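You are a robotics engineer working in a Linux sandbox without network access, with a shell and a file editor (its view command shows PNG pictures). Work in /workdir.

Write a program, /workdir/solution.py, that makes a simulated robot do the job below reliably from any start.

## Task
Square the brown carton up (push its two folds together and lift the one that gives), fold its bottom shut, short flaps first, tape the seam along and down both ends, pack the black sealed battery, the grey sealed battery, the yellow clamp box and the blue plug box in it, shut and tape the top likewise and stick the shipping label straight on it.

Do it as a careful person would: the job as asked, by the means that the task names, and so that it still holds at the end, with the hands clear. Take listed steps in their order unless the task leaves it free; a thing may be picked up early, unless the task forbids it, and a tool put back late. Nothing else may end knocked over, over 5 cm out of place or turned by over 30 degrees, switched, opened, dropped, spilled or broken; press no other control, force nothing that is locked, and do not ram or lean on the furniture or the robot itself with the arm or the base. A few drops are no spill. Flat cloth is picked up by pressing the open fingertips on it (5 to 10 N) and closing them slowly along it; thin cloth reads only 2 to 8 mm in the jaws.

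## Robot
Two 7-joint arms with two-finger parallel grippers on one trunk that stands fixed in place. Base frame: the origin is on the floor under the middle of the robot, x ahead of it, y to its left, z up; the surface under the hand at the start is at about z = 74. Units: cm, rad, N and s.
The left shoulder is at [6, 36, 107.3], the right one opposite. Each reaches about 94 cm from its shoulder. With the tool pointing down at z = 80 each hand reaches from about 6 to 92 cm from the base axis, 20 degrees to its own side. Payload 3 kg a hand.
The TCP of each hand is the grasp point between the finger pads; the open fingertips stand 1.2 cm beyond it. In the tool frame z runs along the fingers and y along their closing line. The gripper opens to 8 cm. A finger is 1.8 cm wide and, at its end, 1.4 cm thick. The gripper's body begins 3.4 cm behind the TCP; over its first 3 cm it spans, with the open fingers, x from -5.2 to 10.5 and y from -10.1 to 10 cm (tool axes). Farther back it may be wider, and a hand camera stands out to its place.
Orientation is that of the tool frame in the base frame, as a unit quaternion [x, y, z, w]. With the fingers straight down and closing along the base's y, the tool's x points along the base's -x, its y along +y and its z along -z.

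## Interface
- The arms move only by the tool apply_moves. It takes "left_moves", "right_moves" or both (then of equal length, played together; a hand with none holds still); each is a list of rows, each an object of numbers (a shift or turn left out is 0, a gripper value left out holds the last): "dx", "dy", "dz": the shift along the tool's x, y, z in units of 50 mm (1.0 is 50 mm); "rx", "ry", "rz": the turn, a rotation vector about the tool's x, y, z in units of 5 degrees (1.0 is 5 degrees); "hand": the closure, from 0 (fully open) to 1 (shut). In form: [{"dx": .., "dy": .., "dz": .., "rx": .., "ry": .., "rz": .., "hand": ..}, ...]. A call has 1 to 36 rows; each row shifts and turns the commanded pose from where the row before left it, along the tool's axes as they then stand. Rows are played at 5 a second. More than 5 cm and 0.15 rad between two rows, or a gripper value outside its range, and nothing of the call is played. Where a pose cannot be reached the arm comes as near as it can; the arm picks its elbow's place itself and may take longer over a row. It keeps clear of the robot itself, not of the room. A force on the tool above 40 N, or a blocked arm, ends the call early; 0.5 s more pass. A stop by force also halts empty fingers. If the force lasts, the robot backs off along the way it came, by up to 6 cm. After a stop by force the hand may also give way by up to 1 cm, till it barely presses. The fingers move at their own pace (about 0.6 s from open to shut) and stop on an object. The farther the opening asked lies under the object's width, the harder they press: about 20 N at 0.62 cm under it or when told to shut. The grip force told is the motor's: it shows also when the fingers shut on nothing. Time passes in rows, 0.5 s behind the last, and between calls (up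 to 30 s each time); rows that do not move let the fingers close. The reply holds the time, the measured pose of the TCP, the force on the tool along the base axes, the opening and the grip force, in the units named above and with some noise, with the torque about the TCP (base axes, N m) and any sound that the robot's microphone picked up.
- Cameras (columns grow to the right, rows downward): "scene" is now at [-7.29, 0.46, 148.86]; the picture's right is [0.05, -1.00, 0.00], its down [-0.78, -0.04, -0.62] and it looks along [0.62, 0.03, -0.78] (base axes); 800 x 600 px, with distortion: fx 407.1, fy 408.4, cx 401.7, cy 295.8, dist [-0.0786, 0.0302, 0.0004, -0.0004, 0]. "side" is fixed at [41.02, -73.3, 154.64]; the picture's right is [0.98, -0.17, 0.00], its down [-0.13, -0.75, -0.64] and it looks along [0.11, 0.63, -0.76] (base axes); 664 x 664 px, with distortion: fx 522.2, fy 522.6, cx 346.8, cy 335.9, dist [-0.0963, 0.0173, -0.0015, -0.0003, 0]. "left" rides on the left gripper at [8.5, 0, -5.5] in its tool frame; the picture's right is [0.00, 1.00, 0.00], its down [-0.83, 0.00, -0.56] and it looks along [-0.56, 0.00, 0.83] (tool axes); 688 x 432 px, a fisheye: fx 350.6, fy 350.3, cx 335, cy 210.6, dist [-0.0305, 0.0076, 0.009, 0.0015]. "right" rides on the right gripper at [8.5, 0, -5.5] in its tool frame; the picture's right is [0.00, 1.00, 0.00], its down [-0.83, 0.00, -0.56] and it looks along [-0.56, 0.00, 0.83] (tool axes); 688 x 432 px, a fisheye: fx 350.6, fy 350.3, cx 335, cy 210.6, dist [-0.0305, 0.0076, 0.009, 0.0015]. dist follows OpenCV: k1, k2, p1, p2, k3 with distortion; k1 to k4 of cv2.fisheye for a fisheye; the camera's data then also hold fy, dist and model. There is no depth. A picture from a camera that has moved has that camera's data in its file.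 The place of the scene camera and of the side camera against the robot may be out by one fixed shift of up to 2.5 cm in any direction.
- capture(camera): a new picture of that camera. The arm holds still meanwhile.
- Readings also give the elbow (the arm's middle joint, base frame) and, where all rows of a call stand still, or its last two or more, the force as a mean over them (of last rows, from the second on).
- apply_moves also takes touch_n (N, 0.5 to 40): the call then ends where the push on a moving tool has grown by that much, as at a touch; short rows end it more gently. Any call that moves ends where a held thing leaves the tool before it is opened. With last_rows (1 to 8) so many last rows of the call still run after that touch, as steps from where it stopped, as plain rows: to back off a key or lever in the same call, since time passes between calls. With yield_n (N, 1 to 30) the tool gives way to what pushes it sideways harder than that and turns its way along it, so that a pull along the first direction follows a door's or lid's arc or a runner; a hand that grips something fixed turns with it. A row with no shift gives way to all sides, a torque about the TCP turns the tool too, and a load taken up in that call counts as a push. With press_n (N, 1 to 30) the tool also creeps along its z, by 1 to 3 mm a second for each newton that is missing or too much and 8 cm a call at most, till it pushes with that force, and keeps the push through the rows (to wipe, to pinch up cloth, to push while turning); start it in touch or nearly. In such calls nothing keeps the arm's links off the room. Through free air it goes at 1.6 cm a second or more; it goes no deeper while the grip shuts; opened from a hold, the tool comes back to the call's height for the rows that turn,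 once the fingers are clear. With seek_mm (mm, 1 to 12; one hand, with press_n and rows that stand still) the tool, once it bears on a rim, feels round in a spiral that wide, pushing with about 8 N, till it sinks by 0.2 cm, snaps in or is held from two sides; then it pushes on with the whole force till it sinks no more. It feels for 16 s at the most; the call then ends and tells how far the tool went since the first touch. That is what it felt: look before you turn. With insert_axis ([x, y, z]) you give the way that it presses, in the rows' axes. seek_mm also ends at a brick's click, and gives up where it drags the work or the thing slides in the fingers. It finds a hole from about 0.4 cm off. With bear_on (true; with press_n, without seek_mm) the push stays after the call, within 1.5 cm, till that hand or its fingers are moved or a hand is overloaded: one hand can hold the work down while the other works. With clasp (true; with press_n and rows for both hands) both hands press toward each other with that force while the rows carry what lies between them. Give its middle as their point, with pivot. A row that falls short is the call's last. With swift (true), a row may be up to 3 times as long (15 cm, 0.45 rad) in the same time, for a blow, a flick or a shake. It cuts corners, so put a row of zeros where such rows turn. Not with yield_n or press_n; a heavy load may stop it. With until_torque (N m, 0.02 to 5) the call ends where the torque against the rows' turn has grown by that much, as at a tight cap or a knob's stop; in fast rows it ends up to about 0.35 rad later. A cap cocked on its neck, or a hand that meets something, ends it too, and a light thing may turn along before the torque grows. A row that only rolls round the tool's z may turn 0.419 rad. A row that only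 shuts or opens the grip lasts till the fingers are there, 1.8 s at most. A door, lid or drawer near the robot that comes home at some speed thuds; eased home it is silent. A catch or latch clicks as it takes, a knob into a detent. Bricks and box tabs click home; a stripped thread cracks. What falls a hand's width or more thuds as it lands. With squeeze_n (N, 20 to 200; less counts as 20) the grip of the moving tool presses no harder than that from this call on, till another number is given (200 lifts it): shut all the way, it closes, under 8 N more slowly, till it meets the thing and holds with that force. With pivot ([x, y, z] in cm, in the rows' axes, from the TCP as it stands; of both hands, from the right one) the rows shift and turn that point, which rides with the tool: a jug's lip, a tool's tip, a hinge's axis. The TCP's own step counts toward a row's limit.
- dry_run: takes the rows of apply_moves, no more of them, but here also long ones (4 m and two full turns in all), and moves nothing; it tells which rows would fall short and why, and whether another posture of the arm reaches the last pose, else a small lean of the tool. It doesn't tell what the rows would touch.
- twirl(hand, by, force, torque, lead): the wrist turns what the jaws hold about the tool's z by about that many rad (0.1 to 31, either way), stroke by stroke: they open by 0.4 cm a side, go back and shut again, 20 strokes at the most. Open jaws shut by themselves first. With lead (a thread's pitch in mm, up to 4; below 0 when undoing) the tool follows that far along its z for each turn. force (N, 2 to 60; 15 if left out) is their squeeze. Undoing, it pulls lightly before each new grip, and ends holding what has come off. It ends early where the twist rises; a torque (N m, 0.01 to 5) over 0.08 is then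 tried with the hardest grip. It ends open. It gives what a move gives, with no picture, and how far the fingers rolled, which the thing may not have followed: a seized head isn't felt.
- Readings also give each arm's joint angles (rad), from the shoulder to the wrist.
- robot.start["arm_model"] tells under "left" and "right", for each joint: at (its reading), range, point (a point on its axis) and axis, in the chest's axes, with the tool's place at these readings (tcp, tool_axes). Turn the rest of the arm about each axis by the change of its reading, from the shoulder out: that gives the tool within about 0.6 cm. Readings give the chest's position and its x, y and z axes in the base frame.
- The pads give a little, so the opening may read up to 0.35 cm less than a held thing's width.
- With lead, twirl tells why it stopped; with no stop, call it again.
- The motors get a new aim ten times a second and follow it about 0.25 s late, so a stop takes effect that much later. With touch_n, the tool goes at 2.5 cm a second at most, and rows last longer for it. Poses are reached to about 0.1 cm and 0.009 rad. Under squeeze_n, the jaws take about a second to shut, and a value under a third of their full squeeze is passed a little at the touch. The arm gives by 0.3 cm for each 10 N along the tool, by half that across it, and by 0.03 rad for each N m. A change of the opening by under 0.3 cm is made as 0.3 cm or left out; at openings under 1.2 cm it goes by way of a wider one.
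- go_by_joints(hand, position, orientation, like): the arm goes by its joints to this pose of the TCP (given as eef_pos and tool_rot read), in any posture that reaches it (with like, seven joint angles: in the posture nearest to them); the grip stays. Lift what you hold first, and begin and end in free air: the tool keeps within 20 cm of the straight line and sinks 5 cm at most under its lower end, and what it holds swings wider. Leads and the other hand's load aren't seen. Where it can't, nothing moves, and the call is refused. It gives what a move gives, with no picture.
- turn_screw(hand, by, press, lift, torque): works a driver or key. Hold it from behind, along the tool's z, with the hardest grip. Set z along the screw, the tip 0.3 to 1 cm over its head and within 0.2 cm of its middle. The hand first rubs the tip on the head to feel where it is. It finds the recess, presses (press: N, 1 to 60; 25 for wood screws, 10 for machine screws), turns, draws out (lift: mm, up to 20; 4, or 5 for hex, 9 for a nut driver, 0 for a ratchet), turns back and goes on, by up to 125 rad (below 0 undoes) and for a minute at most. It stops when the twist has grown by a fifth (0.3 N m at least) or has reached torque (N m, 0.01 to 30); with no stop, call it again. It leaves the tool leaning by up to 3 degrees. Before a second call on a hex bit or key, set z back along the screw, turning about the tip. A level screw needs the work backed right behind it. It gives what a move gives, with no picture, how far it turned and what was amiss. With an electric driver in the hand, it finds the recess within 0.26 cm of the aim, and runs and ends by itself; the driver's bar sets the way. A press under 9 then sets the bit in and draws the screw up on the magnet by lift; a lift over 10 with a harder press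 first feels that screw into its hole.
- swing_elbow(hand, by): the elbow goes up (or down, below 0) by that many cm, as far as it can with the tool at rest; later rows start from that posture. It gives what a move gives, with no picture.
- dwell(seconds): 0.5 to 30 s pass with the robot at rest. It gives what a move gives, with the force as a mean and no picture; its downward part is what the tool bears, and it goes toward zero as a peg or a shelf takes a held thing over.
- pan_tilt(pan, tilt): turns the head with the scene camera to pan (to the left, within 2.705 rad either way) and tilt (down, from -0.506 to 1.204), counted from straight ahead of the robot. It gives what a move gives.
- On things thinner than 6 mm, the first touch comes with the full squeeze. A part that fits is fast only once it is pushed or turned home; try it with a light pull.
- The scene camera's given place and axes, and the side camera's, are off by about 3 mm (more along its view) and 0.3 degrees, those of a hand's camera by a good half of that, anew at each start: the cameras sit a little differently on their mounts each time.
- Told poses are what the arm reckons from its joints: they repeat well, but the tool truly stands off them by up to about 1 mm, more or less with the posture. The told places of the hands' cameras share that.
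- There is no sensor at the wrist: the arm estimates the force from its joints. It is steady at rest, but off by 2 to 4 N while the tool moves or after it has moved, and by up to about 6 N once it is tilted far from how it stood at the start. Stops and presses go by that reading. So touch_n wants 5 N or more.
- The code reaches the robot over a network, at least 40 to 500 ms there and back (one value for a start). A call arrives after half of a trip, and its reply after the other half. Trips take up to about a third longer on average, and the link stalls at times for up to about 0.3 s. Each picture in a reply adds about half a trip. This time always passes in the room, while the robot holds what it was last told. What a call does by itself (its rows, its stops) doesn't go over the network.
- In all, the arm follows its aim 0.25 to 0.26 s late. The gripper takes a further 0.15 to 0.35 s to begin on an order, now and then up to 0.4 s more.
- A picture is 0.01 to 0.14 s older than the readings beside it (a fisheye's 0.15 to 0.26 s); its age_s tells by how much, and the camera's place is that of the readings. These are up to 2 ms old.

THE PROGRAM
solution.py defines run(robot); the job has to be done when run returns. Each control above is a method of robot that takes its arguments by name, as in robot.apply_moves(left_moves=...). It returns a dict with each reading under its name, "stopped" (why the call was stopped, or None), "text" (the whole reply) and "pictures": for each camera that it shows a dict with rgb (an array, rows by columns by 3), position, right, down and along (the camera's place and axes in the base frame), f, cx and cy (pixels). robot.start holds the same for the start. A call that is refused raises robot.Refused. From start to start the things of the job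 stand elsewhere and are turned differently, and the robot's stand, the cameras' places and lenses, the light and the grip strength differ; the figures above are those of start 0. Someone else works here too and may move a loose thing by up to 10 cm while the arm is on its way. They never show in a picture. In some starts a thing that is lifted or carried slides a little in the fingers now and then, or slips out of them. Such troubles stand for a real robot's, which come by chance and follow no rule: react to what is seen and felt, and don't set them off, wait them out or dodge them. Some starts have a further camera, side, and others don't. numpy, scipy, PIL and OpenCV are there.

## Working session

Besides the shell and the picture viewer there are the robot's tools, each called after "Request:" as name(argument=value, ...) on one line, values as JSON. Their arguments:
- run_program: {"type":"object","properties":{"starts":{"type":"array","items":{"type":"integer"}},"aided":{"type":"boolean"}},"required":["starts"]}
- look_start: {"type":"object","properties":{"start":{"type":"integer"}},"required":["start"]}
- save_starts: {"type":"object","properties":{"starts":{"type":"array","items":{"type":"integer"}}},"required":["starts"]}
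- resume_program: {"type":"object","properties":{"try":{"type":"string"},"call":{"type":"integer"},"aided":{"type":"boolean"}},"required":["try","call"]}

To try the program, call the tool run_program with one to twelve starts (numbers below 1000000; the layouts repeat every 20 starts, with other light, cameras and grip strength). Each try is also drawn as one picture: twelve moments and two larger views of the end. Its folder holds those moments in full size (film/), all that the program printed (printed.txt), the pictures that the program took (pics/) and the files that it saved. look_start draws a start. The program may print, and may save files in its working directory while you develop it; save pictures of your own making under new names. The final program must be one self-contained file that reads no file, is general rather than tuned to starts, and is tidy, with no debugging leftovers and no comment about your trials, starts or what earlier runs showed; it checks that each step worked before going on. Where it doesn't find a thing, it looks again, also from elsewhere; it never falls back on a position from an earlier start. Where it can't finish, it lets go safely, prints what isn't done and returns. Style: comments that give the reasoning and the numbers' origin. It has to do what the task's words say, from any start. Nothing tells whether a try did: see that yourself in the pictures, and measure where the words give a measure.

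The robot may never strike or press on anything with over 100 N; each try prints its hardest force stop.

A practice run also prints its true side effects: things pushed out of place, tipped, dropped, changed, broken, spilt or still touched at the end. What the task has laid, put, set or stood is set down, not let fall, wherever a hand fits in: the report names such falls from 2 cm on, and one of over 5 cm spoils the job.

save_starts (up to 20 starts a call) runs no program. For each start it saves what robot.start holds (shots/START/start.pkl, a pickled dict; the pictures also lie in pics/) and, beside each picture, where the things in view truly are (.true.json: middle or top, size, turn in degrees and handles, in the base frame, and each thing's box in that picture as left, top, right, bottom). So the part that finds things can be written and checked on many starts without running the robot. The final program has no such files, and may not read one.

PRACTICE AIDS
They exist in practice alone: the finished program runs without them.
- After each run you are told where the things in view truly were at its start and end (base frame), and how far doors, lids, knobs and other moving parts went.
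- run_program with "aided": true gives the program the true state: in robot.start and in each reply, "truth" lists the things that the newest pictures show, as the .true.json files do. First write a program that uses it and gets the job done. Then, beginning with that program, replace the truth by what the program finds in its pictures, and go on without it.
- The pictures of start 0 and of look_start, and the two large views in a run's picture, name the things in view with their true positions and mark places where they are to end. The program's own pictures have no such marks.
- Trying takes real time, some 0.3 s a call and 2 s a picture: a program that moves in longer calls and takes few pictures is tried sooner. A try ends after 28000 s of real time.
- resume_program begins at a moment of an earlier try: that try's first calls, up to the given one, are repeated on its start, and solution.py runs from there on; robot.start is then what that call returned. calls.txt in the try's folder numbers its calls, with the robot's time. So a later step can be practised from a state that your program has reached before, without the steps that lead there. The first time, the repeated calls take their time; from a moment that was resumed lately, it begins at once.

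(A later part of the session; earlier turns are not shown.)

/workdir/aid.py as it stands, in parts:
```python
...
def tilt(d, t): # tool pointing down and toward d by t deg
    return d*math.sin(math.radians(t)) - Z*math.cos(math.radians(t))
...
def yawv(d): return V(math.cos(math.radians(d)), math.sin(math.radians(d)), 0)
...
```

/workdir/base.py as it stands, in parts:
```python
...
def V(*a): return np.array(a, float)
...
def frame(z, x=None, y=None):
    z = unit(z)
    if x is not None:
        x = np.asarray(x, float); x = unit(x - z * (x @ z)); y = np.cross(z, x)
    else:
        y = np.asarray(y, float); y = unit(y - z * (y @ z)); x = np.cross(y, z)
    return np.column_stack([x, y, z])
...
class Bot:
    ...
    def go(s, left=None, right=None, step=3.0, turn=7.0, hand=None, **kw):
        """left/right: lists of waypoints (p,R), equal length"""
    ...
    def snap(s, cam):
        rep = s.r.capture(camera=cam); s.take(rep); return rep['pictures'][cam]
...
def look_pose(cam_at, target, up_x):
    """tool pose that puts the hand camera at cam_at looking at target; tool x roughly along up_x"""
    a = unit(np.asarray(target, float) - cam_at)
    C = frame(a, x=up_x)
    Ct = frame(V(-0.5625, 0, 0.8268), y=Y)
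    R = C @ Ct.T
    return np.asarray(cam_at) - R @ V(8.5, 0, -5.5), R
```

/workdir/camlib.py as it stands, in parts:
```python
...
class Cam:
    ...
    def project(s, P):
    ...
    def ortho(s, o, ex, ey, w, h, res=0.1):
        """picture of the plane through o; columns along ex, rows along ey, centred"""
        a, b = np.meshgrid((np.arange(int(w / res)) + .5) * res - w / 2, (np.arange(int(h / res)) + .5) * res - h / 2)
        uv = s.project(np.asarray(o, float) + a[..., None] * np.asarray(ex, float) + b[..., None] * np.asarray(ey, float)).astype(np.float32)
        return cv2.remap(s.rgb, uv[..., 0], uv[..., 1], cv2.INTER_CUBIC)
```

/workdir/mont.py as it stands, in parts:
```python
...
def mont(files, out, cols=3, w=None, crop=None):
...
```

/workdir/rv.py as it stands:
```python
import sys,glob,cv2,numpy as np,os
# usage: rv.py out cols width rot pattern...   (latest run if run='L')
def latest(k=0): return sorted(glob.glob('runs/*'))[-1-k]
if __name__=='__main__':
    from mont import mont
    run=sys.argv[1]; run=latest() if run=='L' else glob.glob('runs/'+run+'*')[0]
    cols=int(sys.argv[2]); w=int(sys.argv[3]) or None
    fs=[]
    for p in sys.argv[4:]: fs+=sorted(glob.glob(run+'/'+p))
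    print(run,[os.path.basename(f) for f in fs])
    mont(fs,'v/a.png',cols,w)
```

```bash
cd /workdir; ./lg 200;  python3 rv.py L 2 600 'pics/*_left.png'
```

```text
press B[48.9, 3.4, 74.8] y0 ft=90 kt=90 lt=90 | [-4.2, 6.5, 11.2] [-1.9, 1.0, -0.5] 
there B[49.0, 3.3, 74.8] y1 ft=90 kt=90 lt=90 | [-5.1, 7.5, 13.8] [0.5, -1.5, -3.3] 
      [15.  -0.  -4.9] ('lean 7', array([14.8,  0. , -5.1])) None [0.695, 0.627, -0.421, 1.836, 1.991, 1.515, 0.62]
wall B[49.0, 3.3, 74.8] y1 ft=90 kt=90 lt=90 | [-5.1, 7.3, 13.6] [5.9, 0.0, -5.2] 
      [13.9 -0.  -4.9] ('lean 9', array([13.7, -0.1, -5.1])) rip [0.709, 0.581, -0.415, 1.902, 1.988, 1.508, 0.56]
half B[49.0, 3.3, 74.8] y1 ft=90 kt=90 lt=90 | [-4.8, 7.3, 13.6] [1.0, -1.4, 3.1] 
      [1.1 0.  1.3] ('lean 7', array([0.8, 0.1, 1.1])) rip, rip, rip, rip, rip [0.824, 0.166, -0.393, 2.307, 1.957, 1.346, 0.513]
aside B[49.0, 3.3, 74.8] y1 ft=90 kt=90 lt=90 rt=90 | [-2.9, 1.0, 5.9] [0.5, -0.5, 4.6] 
      [1.1 0.1 1.3] ('lean 7', array([0.8, 0.1, 1.1])) None [0.824, 0.166, -0.391, 2.307, 1.957, 1.346, 0.515]
-12 B[49.0, 3.3, 74.8] y1 ft=90 kt=90 lt=90 rt=90 | [-5.6, 5.0, 12.9] [0.1, -1.1, 0.3] 
      [-12.1   0.    1.2] ('lean 50', array([-12.2,   0.1,   1.1])) None [0.983, -0.257, -0.106, 2.939, 2.393, 1.206, -0.593]
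corner B[49.0, 3.3, 74.8] y1 ft=90 kt=90 lt=90 rt=90 | [-5.0, 4.4, 12.2] [-2.6, -1.0, -4.5] 
      [-13.5  -0.1  -1.9] ('lean 53', array([-13.6,   0. ,  -2.2])) rip [0.997, -0.126, -0.077, 2.967, 2.47, 1.326, -0.761]
down B[49.0, 3.3, 74.8] y1 ft=90 kt=90 lt=90 rt=90 | [-4.4, 4.8, 15.6] [-4.5, -1.4, -3.9] 
      [-13.4   0.   -7.3] ('lean 53', array([-13.6,   0. ,  -7.6])) rip, snap, rip [0.972, 0.129, -0.08, 2.916, 2.463, 1.501, -0.871]
cut B[49.2, 3.2, 74.8] y1 ft=90 kt=90 lt=90 rt=90 | [1.6, 3.7, 13.2] [-11.5, -1.2, -0.5] 
      [-14.    0.2  -7.1] ('lean 37', array([-14.3,   0.2,  -7.4])) None [0.913, 0.021, -0.119, 2.873, 2.339, 1.4, -0.476]
off B[49.2, 3.2, 74.8] y1 ft=90 kt=90 lt=90 rt=90 | [0.4, 4.7, 14.3] [0.9, -1.4, -5.2] 
      [-17.8  -3.9   3.1] ('lean 34', array([-18.2,  -3.8,   2.8])) snap [1.326, -0.656, -0.506, 3.03, 2.264, 0.86, -0.325]
back B[49.2, 3.2, 74.8] y1 ft=90 kt=90 lt=90 rt=90 | [-0.6, -0.1, -1.0] [-0.3, 0.2, -5.5] 
      [ 14.4 -30.3  -6.5] ('lean 89', array([ 14.3, -34.4, -11. ])) None [2.267, -0.421, -2.454, 2.621, -0.963, 0.319, 0.096]
{'centre': [49.2, -31.2, 76.9], 'yaw': 35.0, 'tilt': 0, 'size': [30.7, 12.5, 5.8], 'handles': [[42.5, -37.9, 76.9]]}
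SHORT ['left hand out of reach, approached as far as the arm can: row 8 (row 8: the arm is stretched; short by 3.1 cm and 0.105 rad)']
runs/045_start5 ['360_left.png', '362_left.png']
```

View /workdir/v/a.png

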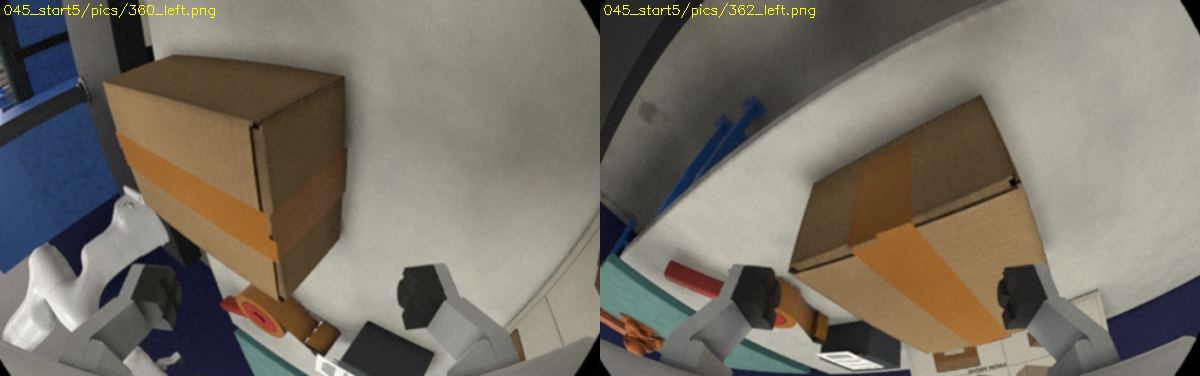

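```bash
cd /workdir; tail -27 runs/045_start5/calls.txt | head -16; cp e9.py e11.py; cat > e9.py <<'E'
def run(robot):
    b = Bot(robot); g=V(49.2,-31.2,76.9); gx=yawv(35); G=frame(Z,x=gx); n=g+G@V(13,-4.5,0)
    b.go(right=look_pose(n+V(0,0,17),n,-X),step=4,turn=8,hand=0); b.snap('right')
    c=V(49.5,3.3,74)
    b.go(left=look_pose(c+V(-24,4,17),c+V(-12,0,6),-X+.3*Y),step=4,turn=8); b.snap('left')
    pickle.dump(b.last['pictures'],open('p.pkl','wb'))
E
cat base.py camlib.py aid.py e9.py > solution.py
```

```text
267 549.3 s capture
268 552.1 s apply_moves
269 553.5 s apply_moves
270 555.8 s apply_moves
271 557.4 s apply_moves
272 565.3 s apply_moves
273 567.1 s apply_moves
274 568.8 s apply_moves
275 575.0 s apply_moves
276 578.5 s apply_moves
277 580.1 s apply_moves
278 587.9 s apply_moves
279 589.4 s apply_moves
280 592.2 s apply_moves
281 594.4 s apply_moves
282 597.1 s apply_moves
```

Request:
resume_program(try="045_start5", call=293, aided=true)

```text
start 5: the program ran to its end; ended at 627 s after 4 calls; force stops 0; side effects: none; picture: runs/046_start5/film.png
truly, at the start (base frame, cm): brown carton middle [49.0, 13.3, 74.2], turned -86.0 degrees; black sealed battery middle [53.5, 33.4, 76.9], turned 175.0 degrees; brown carton inside top [44.5, 13.0, 82.8], turned -86.0 degrees; grey sealed battery middle [73.4, 32.6, 76.9], turned -49.0 degrees; yellow clamp box middle [46.4, 51.3, 76.0], turned 40.0 degrees; blue plug box middle [70.5, 16.9, 76.2], turned -33.0 degrees; shipping label middle [70.5, -25.0, 81.5], turned -90.0 degrees; brown carton back top flap middle [59.5, -3.0, 75.2], turned to 0.0 degrees (shut 90.0, open 0.0); brown carton back wall middle [50.1, -3.6, 75.2], turned to 178.0 degrees (shut 90.0, open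 0.0); brown carton front top flap middle [58.3, 13.9, 74.2], turned to 0.0 degrees (shut 90.0, open 0.0); brown carton left top flap middle [57.7, 17.4, 74.9], turned to 0.0 degrees (shut 90.0, open 0.0); brown carton back bottom flap middle [40.7, -4.2, 75.2], turned to 0.0 degrees (shut 90.0, open 0.0); brown carton left wall middle [48.8, 16.8, 74.9], turned to 2.0 degrees (shut 90.0, open 0.0); label feeder middle [73.1, -25.0, 77.7], turned -90.0 degrees; carton leaflet middle [92.9, 0.0, 87.3], turned -90.0 degrees; brown carton front bottom flap middle [39.6, 12.7, 74.2], turned to 0.0 degrees (shut 90.0, open 0.0)
truly, at the end (base frame, cm): brown carton middle [49.1, 11.9, 79.2], turned 1.0 degrees; shipping label middle [70.5, -25.0, 81.5], turned -90.0 degrees; brown carton left top flap middle [41.7, 3.3, 83.9], turned to 90.0 degrees (shut 90.0, open 0.0); brown carton left wall middle [37.3, 3.1, 79.2], turned to 87.8 degrees (shut 90.0, open 0.0); label feeder middle [73.1, -25.0, 77.7], turned -90.0 degrees; brown carton front top flap middle [49.2, 7.6, 84.3], turned to 90.3 degrees (shut 90.0, open 0.0); brown carton back top flap middle [49.9, -1.1, 84.3], turned to 90.2 degrees (shut 90.0, open 0.0); red tape gun middle [49.2, -31.2, 76.9], turned 35.0 degrees; brown carton back wall middle [49.9, -5.5, 79.2], turned to 92.2 degrees (shut 90.0, open 0.0); brown carton back bottom flap middle [49.9, -1.1, 74.2], turned to 90.0 degrees (shut 90.0, open 0.0); brown carton right top flap middle [57.4, 3.2, 83.9], turned to 90.0 degrees (shut 90.0, open 0.0); brown carton right wall middle [61.7, 3.3, 79.2], turned to 87.8 degrees (shut 90.0, open 0.0); carton leaflet middle [92.9, 0.0, 87.3], turned -90.0 degrees
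truly, parts that move: brown carton back top flap turns from 90 (shut) to 0 (open) degrees: 0 at the start, 0 to 90.3 on the way, 90.2 at the end; brown carton back wall turns from 90 (shut) to 0 (open) degrees: 178 at the start, 92.2 to 178 on the way, 92.2 at the end; brown carton front top flap turns from 90 (shut) to 0 (open) degrees: 0 at the start, 0 to 90.3 on the way, 90.3 at the end; brown carton left top flap turns from 90 (shut) to 0 (open) degrees: 0 at the start, 0 to 90 on the way, 90 at the end; brown carton back bottom flap turns from 90 (shut) to 0 (open) degrees: 0 at the start, 0 to 90 on the way, 90 at the end; brown carton left wall turns from 90 (shut) to 0 (open) degrees: 2 at the start, 2 to 87.8 on the way, 87.8 at the end; brown carton front bottom flap turns from 90 (shut) to 0 (open) degrees: 0 at the start, 0 to 90 on the way, 90 at the end; brown carton right top flap turns from 90 (shut) to 0 (open) degrees: 88.9 at the start, 88.9 to 90 on the way, 90 at the end
```

```bash
cd /workdir; ./lg 200; cat > t3.py <<'E'
import json,glob,cv2,numpy as np
from base import *
from camlib import Cam
def load(f):
    d=json.load(open(f[:-4]+'.json')); d['rgb']=cv2.imread(f); return Cam(d)
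def yawv(d): return V(math.cos(math.radians(d)), math.sin(math.radians(d)), 0)
run=sorted(glob.glob('runs/*'))[-1]
c=load(sorted(glob.glob(run+'/pics/*right.png'))[-1]); g=V(49.2,-31.2,76.9); G=frame(Z,x=yawv(35)); res=.02
im=c.ortho(g+G@V(12,-4,2.5),G[:,0],-G[:,1],12,10,res)
for x in range(6,19,2): u=int((x-6)/res); cv2.line(im,(u,0),(u,500),(0,255,255),1); cv2.putText(im,str(x),(u+2,12),0,.4,(0,0,255),1)
for y in range(-8,2,2): v=int((1-y)/res); cv2.line(im,(0,v),(600,v),(0,255,255),1); cv2.putText(im,str(y),(2,v-2),0,.4,(0,0,255),1)
c=load(sorted(glob.glob(run+'/pics/*left.png'))[-1]); im2=c.ortho(V(37.1,3.2,80),-Y,-Z,15,12.5,.025)
cv2.imwrite('v/a.png',np.hstack([im,np.clip(im2*1.6,0,255).astype(np.uint8)]))
E
python3 t3.py
```

```text
(no output)
```

View /workdir/v/a.png

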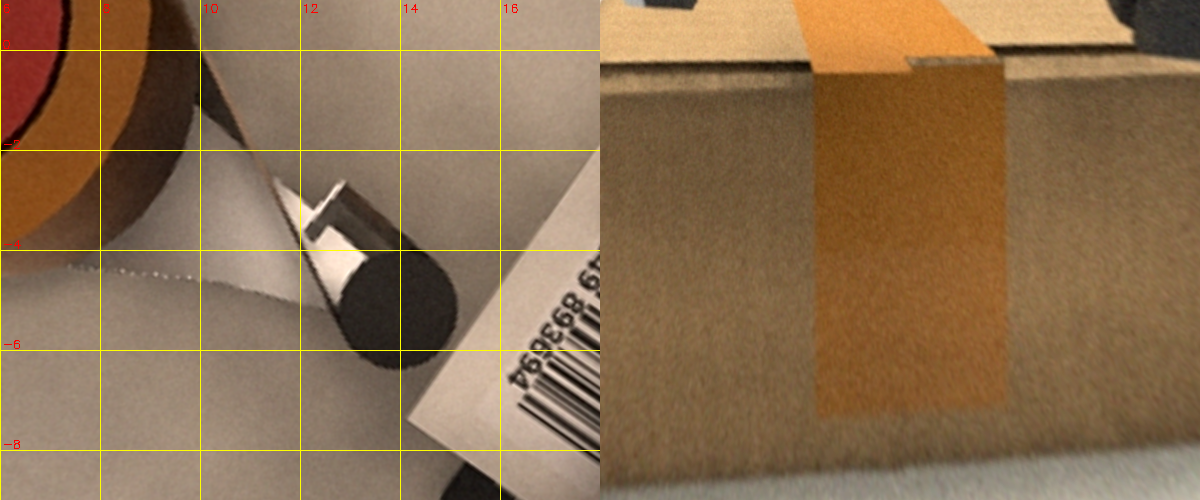

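```bash
cd /workdir; cat > e9.py <<'E'
def run(robot):
    b = Bot(robot); c=V(49.5,3.3,74)
    b.go(left=[(c+V(0,22,26),frame(tilt(-Y,20),x=-X)),look_pose(c+V(-26,14,22),c+V(-12,0,4),-X+.8*Y)],right=[(c+V(0,-22,26),frame(tilt(Y,20),x=-X)),look_pose(c+V(24,-18,20),c+V(12,0,4),-Y)],step=4,turn=8); b.snap('left'); b.snap('right')
E
cat base.py camlib.py aid.py e9.py > solution.py; cat > ld.py <<'E'
import json,glob,cv2,numpy as np
from base import *
from camlib import Cam
def load(f):
    d=json.load(open(f[:-4]+'.json')); d['rgb']=cv2.imread(f); return Cam(d)
def yawv(d): return V(math.cos(math.radians(d)), math.sin(math.radians(d)), 0)
def pics(cam,run=None):
    run=sorted(glob.glob('runs/'+(run or '')+'*'))[-1]; return [load(f) for f in sorted(glob.glob(run+'/pics/*_%s.png'%cam))]
def br(im,k=1.5): return np.clip(im*k,0,255).astype(np.uint8)
E
```

```text
(no output)
```

Request:
resume_program(try="038_start5", call=157, aided=true)

```text
start 5: the program ran to its end; ended at 331 s after 3 calls; force stops 0; side effects: none; picture: runs/047_start5/film.png
truly, at the start (base frame, cm): brown carton middle [49.0, 13.3, 74.2], turned -86.0 degrees; black sealed battery middle [53.5, 33.4, 76.9], turned 175.0 degrees; brown carton inside top [44.5, 13.0, 82.8], turned -86.0 degrees; grey sealed battery middle [73.4, 32.6, 76.9], turned -49.0 degrees; yellow clamp box middle [46.4, 51.3, 76.0], turned 40.0 degrees; blue plug box middle [70.5, 16.9, 76.2], turned -33.0 degrees; shipping label middle [70.5, -25.0, 81.5], turned -90.0 degrees; brown carton back top flap middle [59.5, -3.0, 75.2], turned to 0.0 degrees (shut 90.0, open 0.0); brown carton back wall middle [50.1, -3.6, 75.2], turned to 178.0 degrees (shut 90.0, open 0.0); brown carton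 front top flap middle [58.3, 13.9, 74.2], turned to 0.0 degrees (shut 90.0, open 0.0); brown carton left top flap middle [57.7, 17.4, 74.9], turned to 0.0 degrees (shut 90.0, open 0.0); brown carton back bottom flap middle [40.7, -4.2, 75.2], turned to 0.0 degrees (shut 90.0, open 0.0); brown carton left wall middle [48.8, 16.8, 74.9], turned to 2.0 degrees (shut 90.0, open 0.0); label feeder middle [73.1, -25.0, 77.7], turned -90.0 degrees; carton leaflet middle [92.9, 0.0, 87.3], turned -90.0 degrees; brown carton front bottom flap middle [39.6, 12.7, 74.2], turned to 0.0 degrees (shut 90.0, open 0.0)
truly, at the end (base frame, cm): brown carton middle [49.1, 11.9, 79.2], turned 0.0 degrees; black sealed battery middle [76.0, 48.1, 76.9], turned 180.0 degrees; grey sealed battery middle [73.4, 32.6, 76.9], turned -49.0 degrees; yellow clamp box middle [46.4, 51.3, 76.0], turned 40.0 degrees; blue plug box middle [70.5, 16.9, 76.2], turned -33.0 degrees; shipping label middle [70.5, -25.0, 81.5], turned -90.0 degrees; brown carton left top flap middle [37.3, 3.2, 88.2], turned to 0.1 degrees (shut 90.0, open 0.0); brown carton right top flap middle [61.6, 3.3, 88.2], turned to -0.0 degrees (shut 90.0, open 0.0); brown carton left wall middle [37.3, 3.2, 79.2], turned to 87.7 degrees (shut 90.0, open 0.0); brown carton right wall middle [61.6, 3.2, 79.2], turned to 87.7 degrees (shut 90.0, open 0.0); brown carton front top flap middle [49.1, 12.0, 88.6], turned to -0.7 degrees (shut 90.0, open 0.0); brown carton back top flap middle [49.8, -5.3, 88.6], turned to 1.5 degrees (shut 90.0, open 0.0); brown carton right bottom flap middle [57.3, 3.1, 74.6], turned to 89.9 degrees (shut 90.0, open 0.0); brown carton back wall middle [49.8, -5.4, 79.2], turned to 92.3 degrees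 (shut 90.0, open 0.0); label feeder middle [73.1, -25.0, 77.7], turned -90.0 degrees; carton leaflet middle [92.9, 0.0, 87.3], turned -90.0 degrees
truly, parts that move: brown carton back top flap turns from 90 (shut) to 0 (open) degrees: 0 at the start, 0 to 1.5 on the way, 1.5 at the end; brown carton back wall turns from 90 (shut) to 0 (open) degrees: 178 at the start, 92.3 to 178 on the way, 92.3 at the end; brown carton front top flap turns from 90 (shut) to 0 (open) degrees: 0 at the start, -0.7 to 0 on the way, -0.7 at the end; brown carton left top flap turns from 90 (shut) to 0 (open) degrees: 0 at the start, 0 to 0.1 on the way, 0.1 at the end; brown carton back bottom flap turns from 90 (shut) to 0 (open) degrees: 0 at the start, 0 to 90 on the way, 90 at the end; brown carton left wall turns from 90 (shut) to 0 (open) degrees: 2 at the start, 2 to 87.7 on the way, 87.7 at the end; brown carton front bottom flap turns from 90 (shut) to 0 (open) degrees: 0 at the start, 0 to 90.2 on the way, 90.2 at the end; brown carton right top flap turns from 90 (shut) to 0 (open) degrees: -0 at the start, -0 to -0 on the way, -0 at the end
```

```bash
cd /workdir; ./lg 200; python3 -c "
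from ld import *
a=pics('left')[-1].ortho(V(37.1,3.2,80),-Y,-Z,20,14,.04); b=pics('right')[-1].ortho(V(61.8,3.2,80),Y,-Z,20,14,.04)
cv2.imwrite('v/a.png',br(np.hstack([a,b])))"
```

```text
SHORT ['right hand out of reach, approached as far as the arm can: row 24 (row 24: the arm is stretched; short by 2.0 cm and 0.122 rad)']
```

View /workdir/v/a.png

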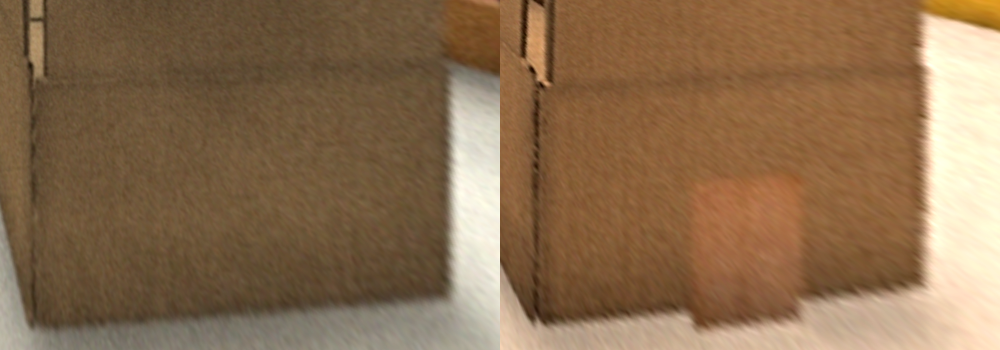

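```bash
cd /workdir; cut -c1-170 runs/035_start5/log.txt | head -24; cut -c1-170 runs/036_start5/log.txt; python3 -c "
from ld import *
c=pics('right')[-1]; u,v=c.project(V(61.8,3.2,76)).astype(int); a=cv2.resize(c.rgb[v-50:v+50,u-60:u+60],None,fx=4,fy=4,interpolation=cv2.INTER_CUBIC)
c=pics('left','045')[0]; u,v=c.project(V(61.8,3.2,80)).astype(int); b=cv2.resize(c.rgb[v-67:v+66,u-80:u+80],(480,400),interpolation=cv2.INTER_CUBIC)
cv2.imwrite('v/a.png',br(np.hstack([a,b]),1.3))"
```

```text
there B[49.4, 3.7, 92.1] y180 fb=90 kb=90 kt=2 lb=90 rb=90 | [-5.0, 0.6, 15.6] [1.0, -0.3, -3.8] 
    [15.12 -0.07 -4.98] [0.15, 0.07, 0.67] [67.4, 3.6, 102.5]
wall B[49.4, 3.6, 92.1] y180 fb=90 kb=90 kt=3 lb=90 rb=90 | [-4.3, 0.9, 21.8] [2.5, -1.5, -4.1] 
    [13.46 -0.08 -5.01] [0.08, -0.34, 0.6] [65.6, 3.6, 102.5]
up1 B[49.4, 3.7, 92.1] y180 fb=90 kb=90 kt=2 lb=90 rb=90 | [-3.2, -0.6, 13.1] [2.7, -0.3, -5.6] 
    [13.51 -0.   -2.41] [0.23, -0.2, 0.7] [65.6, 3.7, 105.1]
up2 B[49.4, 3.6, 92.1] y180 fb=90 kb=90 kt=2 lb=90 rb=90 | [-2.7, -0.7, 15.0] [1.7, 0.0, -4.0] 
    [13.44 -0.08 -0.29] [0.19, -0.23, 0.48] [65.6, 3.6, 107.2]
corner B[49.4, 3.5, 92.1] y180 fb=90 kb=90 kt=3 lb=90 rb=90 | [-4.7, 0.7, 21.6] [0.9, -0.4, -2.6] 
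    [12.43 -0.04  1.1 ] [0.16, -0.06, 0.58] [64.7, 3.6, 108.6]
1 B[49.4, 3.6, 92.1] y180 fb=90 kb=90 kt=2 lb=90 rb=90 | [-3.8, 0.0, 13.5] [-0.5, -0.3, 3.7] 
    [ 1.18 -0.    1.25] [0.17, 0.02, 0.36] [53.4, 3.6, 108.8]
left up B[49.4, 3.6, 92.1] y180 fb=90 kb=90 kt=2 lb=90 rb=90 | [0.8, -0.7, -0.3] [0.9, -0.9, 5.2] 
    [ 1.13 -0.05  1.25] [-0.03, -0.04, 0.5] [53.4, 3.6, 108.8]
left aside B[49.4, 3.2, 92.1] y180 fb=90 ft=-1 kb=90 lb=90 rb=90 | [-0.6, 4.6, 13.8] [0.5, -0.9, 4.2] 
    [ 1.03 -0.14  1.24] [-0.05, 0.08, 0.53] [53.3, 3.6, 108.7]
-12 B[49.4, 3.2, 92.1] y180 fb=90 ft=-1 kb=90 lb=90 rb=90 | [-1.8, 2.1, 16.4] [-0.6, -0.2, -1.7] 
    [-12.03   0.     1.25] [0.06, -0.23, 0.51] [29.6, 3.7, 106.9]
corner B[49.4, 3.2, 92.1] y180 fb=90 ft=-1 kb=90 kt=5 rb=90 | [-1.3, 2.6, 16.4] [-5.4, -0.1, 9.4] 
    [-12.77   0.07   1.11] [-0.15, -1.14, 0.34] [26.8, 3.8, 105.3]
down B[49.4, 3.2, 92.1] y180 fb=90 ft=-1 kb=90 kt=5 rb=90 | [-1.1, 1.5, 15.9] [-2.8, -0.3, 10.2] 
    [-12.25   0.28  -3.34] [0.05, -2.1, 0.4] [27.1, 3.8, 102.0]
45 B[49.4, 3.2, 92.1] y180 fb=90 ft=-1 kb=90 kt=5 rb=90 | [-1.3, 2.3, 15.9] [-2.5, 0.3, 11.6] 
    [-11.96   0.31  -3.41] [0.17, -2.09, 0.58] [30.5, 3.8, 104.1]
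-5 [-4.5  0.2  1.3] lean 21 [-4.7  0.2  1.1] [2.2, -0.1, 6.1] -0.33 rip, rip 
-12 [-12.1   0.1   1.1] lean 51 [-11.9   0.1   1.2] [1.1, 0.1, 0.4] -0.09 rip, rip, rip 
corner [-13.7   0.2  -1. ] lean 55 [-13.8   0.1  -1.1] [-0.4, -0.1, -3.4] 0.18 None 
in [-13.4   0.2  -1.9] lean 53 [-13.7   0.2  -2.1] [-3.7, 0.5, -3.1] 0.62 None 
d3 [-13.4   0.1  -3.8] lean 54 [-13.5   0.1  -4.1] [-3.4, 0.2, -3.1] 0.77 rip 
down [-13.4   0.2  -5.8] lean 54 [-13.5   0.2  -6.1] [-3.2, 0.0, -2.8] 0.81 None 
48 [-13.4   0.2  -5.8] lean 46 [-13.6   0.1  -6. ] [-4.1, -1.4, -4.6] 0.76 None 
42 [-13.4   0.2  -5.8] lean 40 [-13.7   0.1  -6. ] [-5.6, 0.4, -4.0] 1.01 snap 
38 [-13.6   0.1  -5.8] lean 37 [-13.7   0.1  -5.9] [-5.3, -0.5, -3.2] 1.07 None 
34 [-13.6   0.2  -5.6] lean 32 [-13.9   0.1  -5.8] [-9.9, -0.5, 0.6] 1.05 None 
30 [-13.8   0.3  -5.5] lean 27 [-14.4   0.2  -5.7] [-14.6, 0.2, 6.8] 1.19 None 
off [-14.8   0.1  -5.6] lean 29 [-15.3   0.   -5.9] [0.0, -1.4, -5.1] 0.24 None 
off2 [-16.9   0.1  -3.2] lean 29 [-17.3   0.   -3.4] [-0.1, -0.3, -4.7] 0.45 None 
off3 [-17.8  -7.9  -0.2] lean 29 [-18.3  -8.   -0.5] [0.1, -1.2, -4.1] 0.33 None 
 B[49.7, 3.2, 92.1] y180 fb=90 kb=90 rb=90 | [3.3, 0.7, 15.8] [0.1, -1.2, -4.1] 
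```

View /workdir/v/a.png

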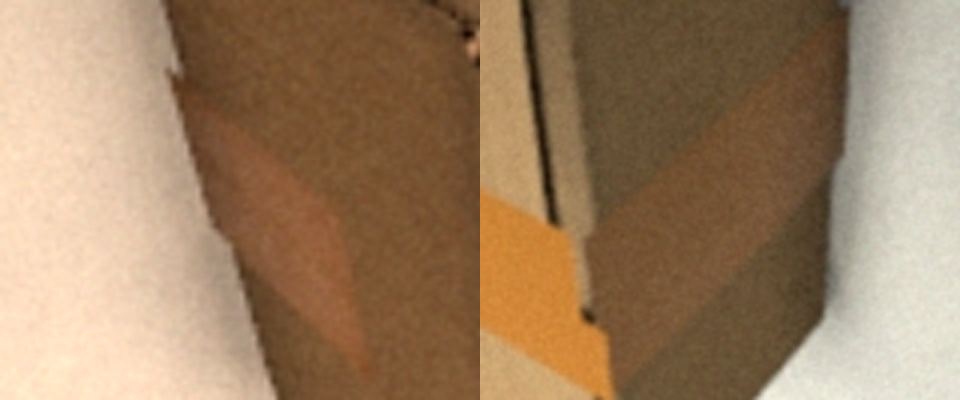

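```bash
cd /workdir; grep -l -i "label" runs/*/solution.py | tr '\n' ' '; d=$(grep -l -i "label" runs/*/solution.py | tail -1); awk '/^def run/{f=1} f{print}' $d; cat $(dirname $d)/log.txt $(dirname $d)/printed.txt 2>/dev/null | cut -c1-220 | head -30
```

```text
runs/008_start0/solution.py runs/008_start1/solution.py runs/008_start13/solution.py runs/009_start0/solution.py runs/009_start1/solution.py runs/009_start13/solution.py def run(robot):
    b = Bot(robot)
    x = T(b)['brown carton']['centre'][0]
    {36.8: expA, 43.1: expB, 43.2: expC}[x](b)
down C[36.8, 6.6, 74.2] y-91 t0 lw=2 rw=2 | [-0.4, -0.9, 0.3] [0.8, -1.9, 1.0] stopped in row 15 (right hand): the force on the t
touch C[36.7, 7.4, 74.2] y-91 t0 lw=2 rw=2 | [0.3, -0.6, 0.3] [0.7, -0.8, 0.4] stopped in row 11 (right hand): the force on the t
 t=6.9 l [37.02, 20.4, 75.38] F[0.3, -0.6, 0.3] g3.99 r [36.26, -22.74, 75.44] F[0.7, -0.8, 0.4] g3.99 stopped in row 11 (right hand): the force on the tool changed by as much as was asked; the commanded pose now lies on
a0 28.167083716540404
2 C[36.7, 7.6, 74.2] y-91 t0 lw=2 rw=2 | [0.0, 4.9, -0.4] [0.9, -8.7, -0.1] 
6 C[36.7, 7.7, 74.5] y-91 t2 lw=2 rw=2 | [0.1, 8.5, -0.4] [2.4, -11.3, -0.6] 
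10 C[36.7, 7.8, 74.8] y-91 t3 lw=2 rw=2 | [0.1, 10.1, -0.6] [1.2, -14.2, -0.7] 
15 C[36.7, 7.8, 75.2] y-91 t5 lw=2 rw=2 | [0.3, 12.3, -0.3] [0.2, -15.8, 0.6] 
22 C[36.7, 8.0, 75.8] y-91 t8 lw=2 rw=2 | [0.1, 17.5, 0.7] [0.8, -21.3, 1.5] 
30 C[36.7, 8.4, 76.5] y-91 t11 lw=2 rw=2 | [-0.7, 25.2, 1.1] [-0.7, -31.3, 6.0] 
35 C[36.8, 7.8, 77.5] y-91 t16 lw=2 rw=2 | [0.7, 0.1, 0.1] [1.1, -3.1, -0.2] 
35 C[36.8, 7.7, 77.3] y-91 t15 lw=2 rw=2 | [0.4, 0.3, -0.4] [1.9, -2.4, 1.1] 
38 C[36.8, 7.8, 77.5] y-91 t16 lw=2 rw=2 | [0.8, -0.1, -0.6] [2.0, -4.1, -0.3] 
left tilt C[36.8, 7.8, 77.5] y-91 t16 lw=2 rw=2 | [1.1, 0.0, 0.4] [1.8, -3.0, 1.7] 
45 C[36.7, 8.6, 78.0] y-91 t19 lw=2 rw=2 | [1.1, 0.4, 1.0] [1.9, -3.7, -0.7] 
back 22 C[36.8, 7.0, 76.2] y-91 t10 lw=2 rw=2 | [1.8, -0.1, 1.0] [2.3, -2.7, 1.0] 
75 C[37.0, 10.4, 78.6] y-91 t22 lw=8 rw=8 | [2.8, 5.5, 2.7] [1.3, -5.7, 2.1] stopped in row 11 (right hand): the force on the t
back 35 C[37.1, 8.3, 76.9] y-91 t13 lw=5 rw=5 | [1.4, 0.8, 0.0] [1.7, -1.4, 1.5] 
90 C[37.5, 11.7, 78.8] y-91 t23 lw=8 rw=8 | [2.4, 2.9, 7.6] [1.6, -8.8, 4.3] stopped in row 8 (right hand): the force on the to
back 45 C[37.7, 13.0, 79.2] y-91 t25 lw=5 rw=5 | [0.3, 4.6, 6.4] [1.0, -6.3, 2.9] stopped in row 4 (right hand): the force on the to
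 C[37.7, 13.0, 79.2] y-91 t25 lw=5 rw=5 | [0.3, 4.6, 6.4] [1.0, -6.3, 2.9] 
```

```bash
cd /workdir; awk '/^def exp/{f=0} /label/{g=1} {a[NR]=$0} END{for(i=1;i<=NR;i++) if(a[i]~/shipping label/){for(j=i-3;j<i+28;j++) print a[j]; break}}' runs/009_start1/solution.py; for r in 0 1; do grep -i -l "label\|yaw" runs/009_start$r/log.txt; done; cut -c1-220 runs/009_start1/log.txt | head -20; cut -c1-220 runs/009_start0/log.txt | head -8
```

```text
    print([t['name'] for t in b.last['truth']])

def expC(b):
    l = T(b)['shipping label']; yaw = math.radians(l['yaw'] + 90)
    f = V(math.cos(yaw), math.sin(yaw), 0); s = np.cross(Z, f)
    edge = V(*l['centre']) - 5.7*f
    def RT(t): return frame(tilt(f, t), x=s)
    R = RT(45)
    p = edge + 0.0*f + 1.0*s
    b.go(right=[(p - 6*f + 10*Z, R), (p - 3*f + .5*Z, R)], hand=0.65, step=4); b.show()
    b.go(right=(p, R), step=.7); b.show()
    r = b.grip('right', 1, 5); print(r['right_finger_gap'], r['right_finger_force'])
    b.snap('right'); print(th(b,'shipping label'))
    b.go(right=[(p + d[0]*f + d[1]*Z, R) for d in ((-1,2),(-2,5),(-4,9),(-6,14))], step=1.5); b.show(); print(th(b,'shipping label'))
    b.snap('right')
    R = RT(30)
    q = V(40,-18,90)
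    b.go(right=(q, R), step=3); print(th(b,'shipping label'))
    for d in ((0,-5),(0,-8),(1,-10),(1,-11.5)):
        b.go(right=(q + d[0]*f + d[1]*Z, R), step=1); b.show()
        b.snap('right'); print(th(b,'shipping label'))
    b.grip('right', 0.7, 4); b.snap('right'); print(th(b,'shipping label'))
    b.go(right=(q -3*f - 11*Z, R), step=1); b.show(); b.snap('right'); print(th(b,'shipping label'))
    b.go(right=(q -4*f - 3*Z, R), step=1); b.show(); b.snap('right'); print(th(b,'shipping label'))

def run(robot):
    b = Bot(robot)
    x = T(b)['brown carton']['centre'][0]
    {36.8: expA, 43.1: expB, 43.2: expC}[x](b)


runs/009_start0/log.txt
runs/009_start1/log.txt
 t=8.0 l [43.07, 16.34, 76.19] F[-1.7, 0.0, 1.9] g4.77 r [35.7, -39.35, 76.93] F[0.2, 0.3, -0.2] g2.18 stopped in row 8 (left hand): the force on the tool changed by as much as was asked; the commanded pose now lies on t
45 t=16.1 l [43.09, 16.37, 76.16] F[-2.1, 0.4, 3.7] g4.77 r [41.27, 0.35, 95.22] F[1.0, 0.6, -9.2] g2.18 
 t=18.6 l [43.07, 16.38, 76.18] F[-0.5, 0.3, 0.9] g4.81 r [41.23, 0.41, 92.35] F[0.8, 3.1, -6.0] g2.18 stopped in row 8 (right hand): the force on the tool changed by as much as was asked; the commanded pose now lies on 
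[0.35, 0.14, -0.31]
roller [53.32726145  0.40026413 76.48593146] {'centre': [46.5, 0.6, 89.9], 'yaw': 2.0, 'tilt': 91, 'size': [30.7, 12.5, 5.8], 'handles': [[38.5, 0.4, 95.1]]}
 t=20.9 l [43.08, 16.38, 76.18] F[-0.4, 0.3, 0.3] g4.81 r [41.64, 0.44, 92.43] F[-0.3, 2.2, 0.7] g2.18 
[0.36, -0.43, -0.27]
 t=23.3 l [43.08, 16.38, 76.18] F[-0.3, 0.2, -0.1] g4.81 r [33.62, 0.33, 92.55] F[0.9, 2.4, -2.8] g2.18 
[0.45, -0.76, -0.23] {'centre': [38.9, 0.5, 90.0], 'yaw': 2.0, 'tilt': 91, 'size': [30.7, 12.5, 5.8], 'handles': [[31.0, 0.3, 95.3]]}
 t=25.1 l [43.09, 16.38, 76.18] F[0.1, 0.4, 0.3] g4.81 r [31.6, 0.36, 96.85] F[1.1, 0.4, -10.5] g2.18 
[0.65, 0.28, -0.16] {'centre': [36.7, 0.5, 94.1], 'yaw': 2.0, 'tilt': 91, 'size': [30.7, 12.5, 5.8], 'handles': [[29.0, 0.3, 99.7]]}
-36 t=29.0 l [43.1, 16.37, 76.18] F[-0.5, -0.5, 1.0] g4.81 r [67.18, -6.61, 92.38] F[0.1, 2.2, -9.0] g2.18 
 t=31.4 l [43.09, 16.39, 76.24] F[0.7, -0.7, 1.8] g4.81 r [67.12, -6.58, 88.77] F[1.7, 1.3, -0.9] g2.26 
[0.41, 1.05, -0.15]
roller [52.25571776 -6.57204652 75.463402  ] {'centre': [64.9, -6.2, 83.7], 'yaw': 176.0, 'tilt': 92, 'size': [30.7, 12.5, 5.8], 'handles': [[69.8, -6.7, 91.8]]}
 t=33.7 l [43.09, 16.39, 76.22] F[0.3, -0.7, 1.5] g4.81 r [66.3, -6.58, 88.82] F[1.8, 2.3, -1.9] g2.26 
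[0.46, 0.97, -0.23]
 t=36.1 l [43.09, 16.39, 76.28] F[0.1, 0.2, 3.2] g4.81 r [58.34, -6.58, 89.11] F[2.0, 1.9, 1.6] g2.26 
[0.25, 0.56, -0.24] {'centre': [56.2, -6.4, 84.0], 'yaw': 177.0, 'tilt': 91, 'size': [30.7, 12.5, 5.8], 'handles': [[61.0, -6.6, 92.3]]}
 t=37.9 l [43.09, 16.39, 76.2] F[0.8, 0.7, 1.0] g4.81 r [56.35, -6.56, 93.15] F[0.2, 1.9, -9.3] g2.18 
 t=4.5 l [48.53, 22.59, 109.47] F[-3.2, -0.2, 0.2] g8.00 r [64.26, -36.55, 82.02] F[-0.2, -0.9, 0.6] g2.82 
 t=6.3 l [48.55, 22.57, 109.46] F[-3.0, -0.1, 0.4] g8.00 r [67.19, -36.81, 81.44] F[-3.1, -2.5, 1.4] g2.82 
1.06 20.0
{'centre': [72.8, -38.3, 81.5], 'yaw': -95.0, 'tilt': 0, 'size': [7.6, 11.4, 0.0]}
 t=12.1 l [48.57, 22.55, 109.45] F[-2.2, -2.8, -0.5] g8.00 r [61.15, -36.35, 95.46] F[-3.3, -2.1, -1.0] g0.03 
{'centre': [65.0, -37.7, 90.4], 'yaw': -95.0, 'tilt': 55, 'size': [7.6, 11.4, 0.0]}
{'centre': [42.4, -19.1, 84.2], 'yaw': -95.0, 'tilt': 68, 'size': [7.6, 11.4, 0.0]}
 t=17.0 l [48.55, 22.57, 109.46] F[-0.6, -2.0, -0.3] g8.00 r [39.94, -17.97, 84.97] F[-1.8, -3.3, 0.4] g0.03 
```

```bash
cd /workdir; cut -c1-200 runs/009_start0/log.txt | tail -n +9; python3 rv.py 009_start0 4 400 'pics/*_right.png'
```

```text
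{'centre': [43.6, -19.2, 79.9], 'yaw': -95.0, 'tilt': 53, 'size': [7.6, 11.4, 0.0]}
 t=18.8 l [48.55, 22.57, 109.46] F[-0.5, -1.8, -0.2] g8.00 r [39.99, -17.96, 81.94] F[-1.3, -4.3, 0.6] g0.03 
{'centre': [44.7, -19.3, 78.4], 'yaw': -95.0, 'tilt': 31, 'size': [7.6, 11.4, 0.0]}
 t=20.5 l [48.55, 22.57, 109.46] F[0.0, -2.2, 0.2] g8.00 r [40.93, -18.06, 79.91] F[-0.5, -2.0, 0.4] g0.03 
{'centre': [45.9, -19.5, 77.4], 'yaw': -95.0, 'tilt': 10, 'size': [7.6, 11.4, 0.0]}
 t=22.1 l [48.54, 22.57, 109.46] F[-0.6, -2.8, 0.7] g8.00 r [40.84, -18.07, 78.83] F[-4.7, -1.6, 10.1] g0.13 
{'centre': [46.1, -19.5, 76.8], 'yaw': -95.0, 'tilt': 1, 'size': [7.6, 11.4, 0.0]}
{'centre': [45.4, -19.4, 76.6], 'yaw': -95.0, 'tilt': 0, 'size': [7.6, 11.4, 0.0]}
 t=27.4 l [48.57, 22.57, 109.45] F[-0.3, -1.5, -0.6] g8.00 r [37.02, -17.75, 78.99] F[2.1, -2.0, 0.5] g2.37 
{'centre': [41.3, -19.9, 76.6], 'yaw': -104.0, 'tilt': 0, 'size': [7.6, 11.4, 0.0]}
 t=30.3 l [48.56, 22.58, 109.45] F[0.4, -0.9, -0.2] g8.00 r [35.99, -17.62, 87.01] F[-1.1, -0.7, -0.3] g2.37 
{'centre': [37.8, -19.4, 75.4], 'yaw': -110.0, 'tilt': 0, 'size': [7.6, 11.4, 0.0]}
runs/009_start0 ['000_right.png', '005_right.png', '008_right.png', '011_right.png', '014_right.png', '016_right.png', '018_right.png', '021_right.png', '024_right.png', '026_right.png']
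```

View /workdir/v/a.png

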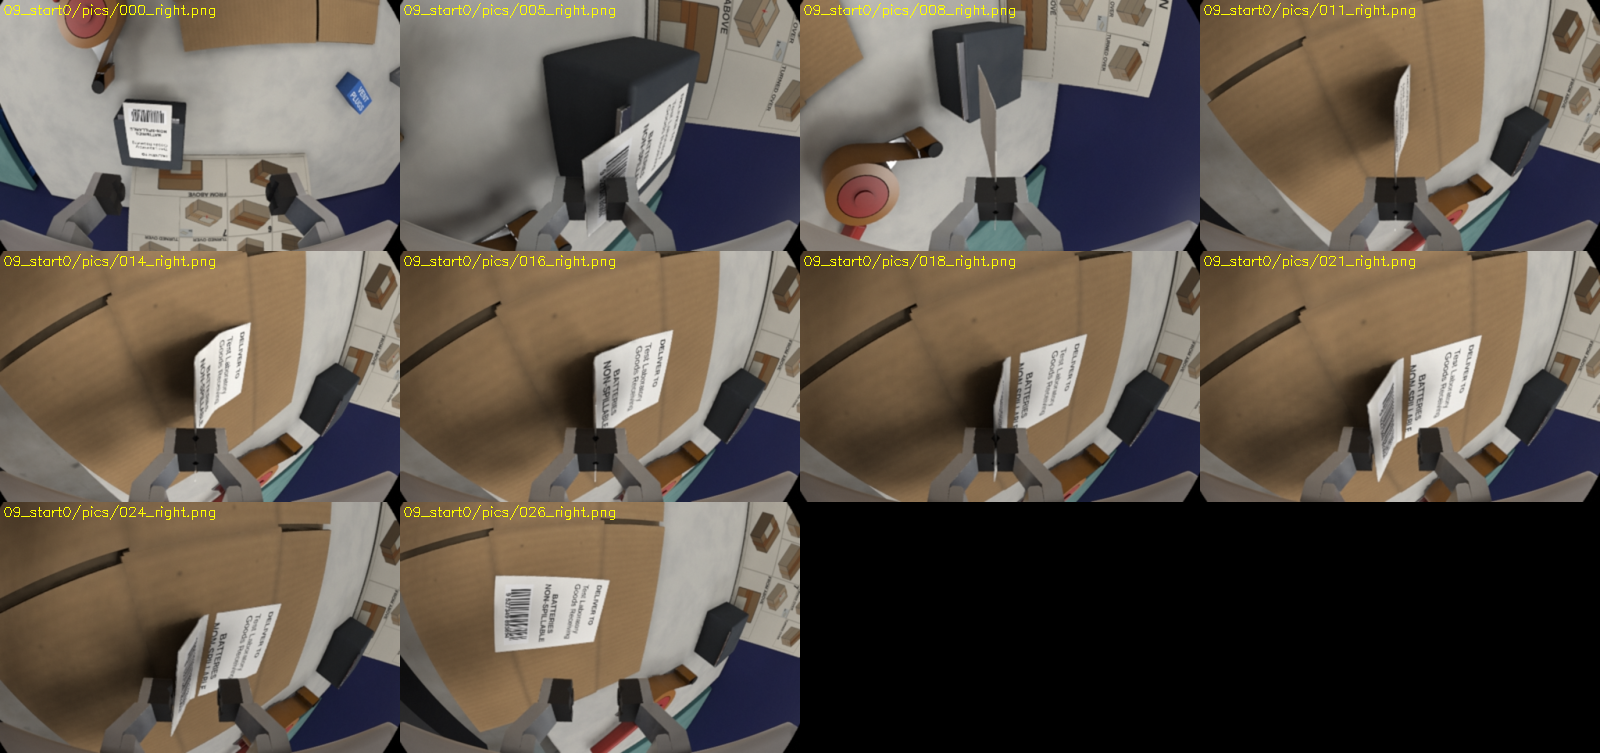

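```bash
cd /workdir; cat mont.py; python3 -c "
from mont import mont
mont(['shots/%d/pics/000_scene.png'%s for s in (0,3,6,8,9,12)],'v/a.png',3,560)"
```

```text
import sys, cv2, numpy as np
def mont(files, out, cols=3, w=None, crop=None):
    ims=[]
    for f in files:
        im=cv2.imread(f)
        if crop: im=im[crop[1]:crop[3],crop[0]:crop[2]]
        if w: im=cv2.resize(im,(w,int(im.shape[0]*w/im.shape[1])),interpolation=cv2.INTER_AREA if w<im.shape[1] else cv2.INTER_CUBIC)
        im=im.copy()
        cv2.putText(im,f[-28:],(3,14),0,0.45,(0,255,255),1)
        ims.append(im)
    H=max(i.shape[0] for i in ims); W=max(i.shape[1] for i in ims)
    rows=(len(ims)+cols-1)//cols
    M=np.zeros((rows*H,cols*W,3),np.uint8)
    for k,i in enumerate(ims):
        M[k//cols*H:k//cols*H+i.shape[0],k%cols*W:k%cols*W+i.shape[1]]=i
    cv2.imwrite(out,M)
if __name__=='__main__':
    mont(sys.argv[4:],sys.argv[1],int(sys.argv[2]),int(sys.argv[3]) or None)
```

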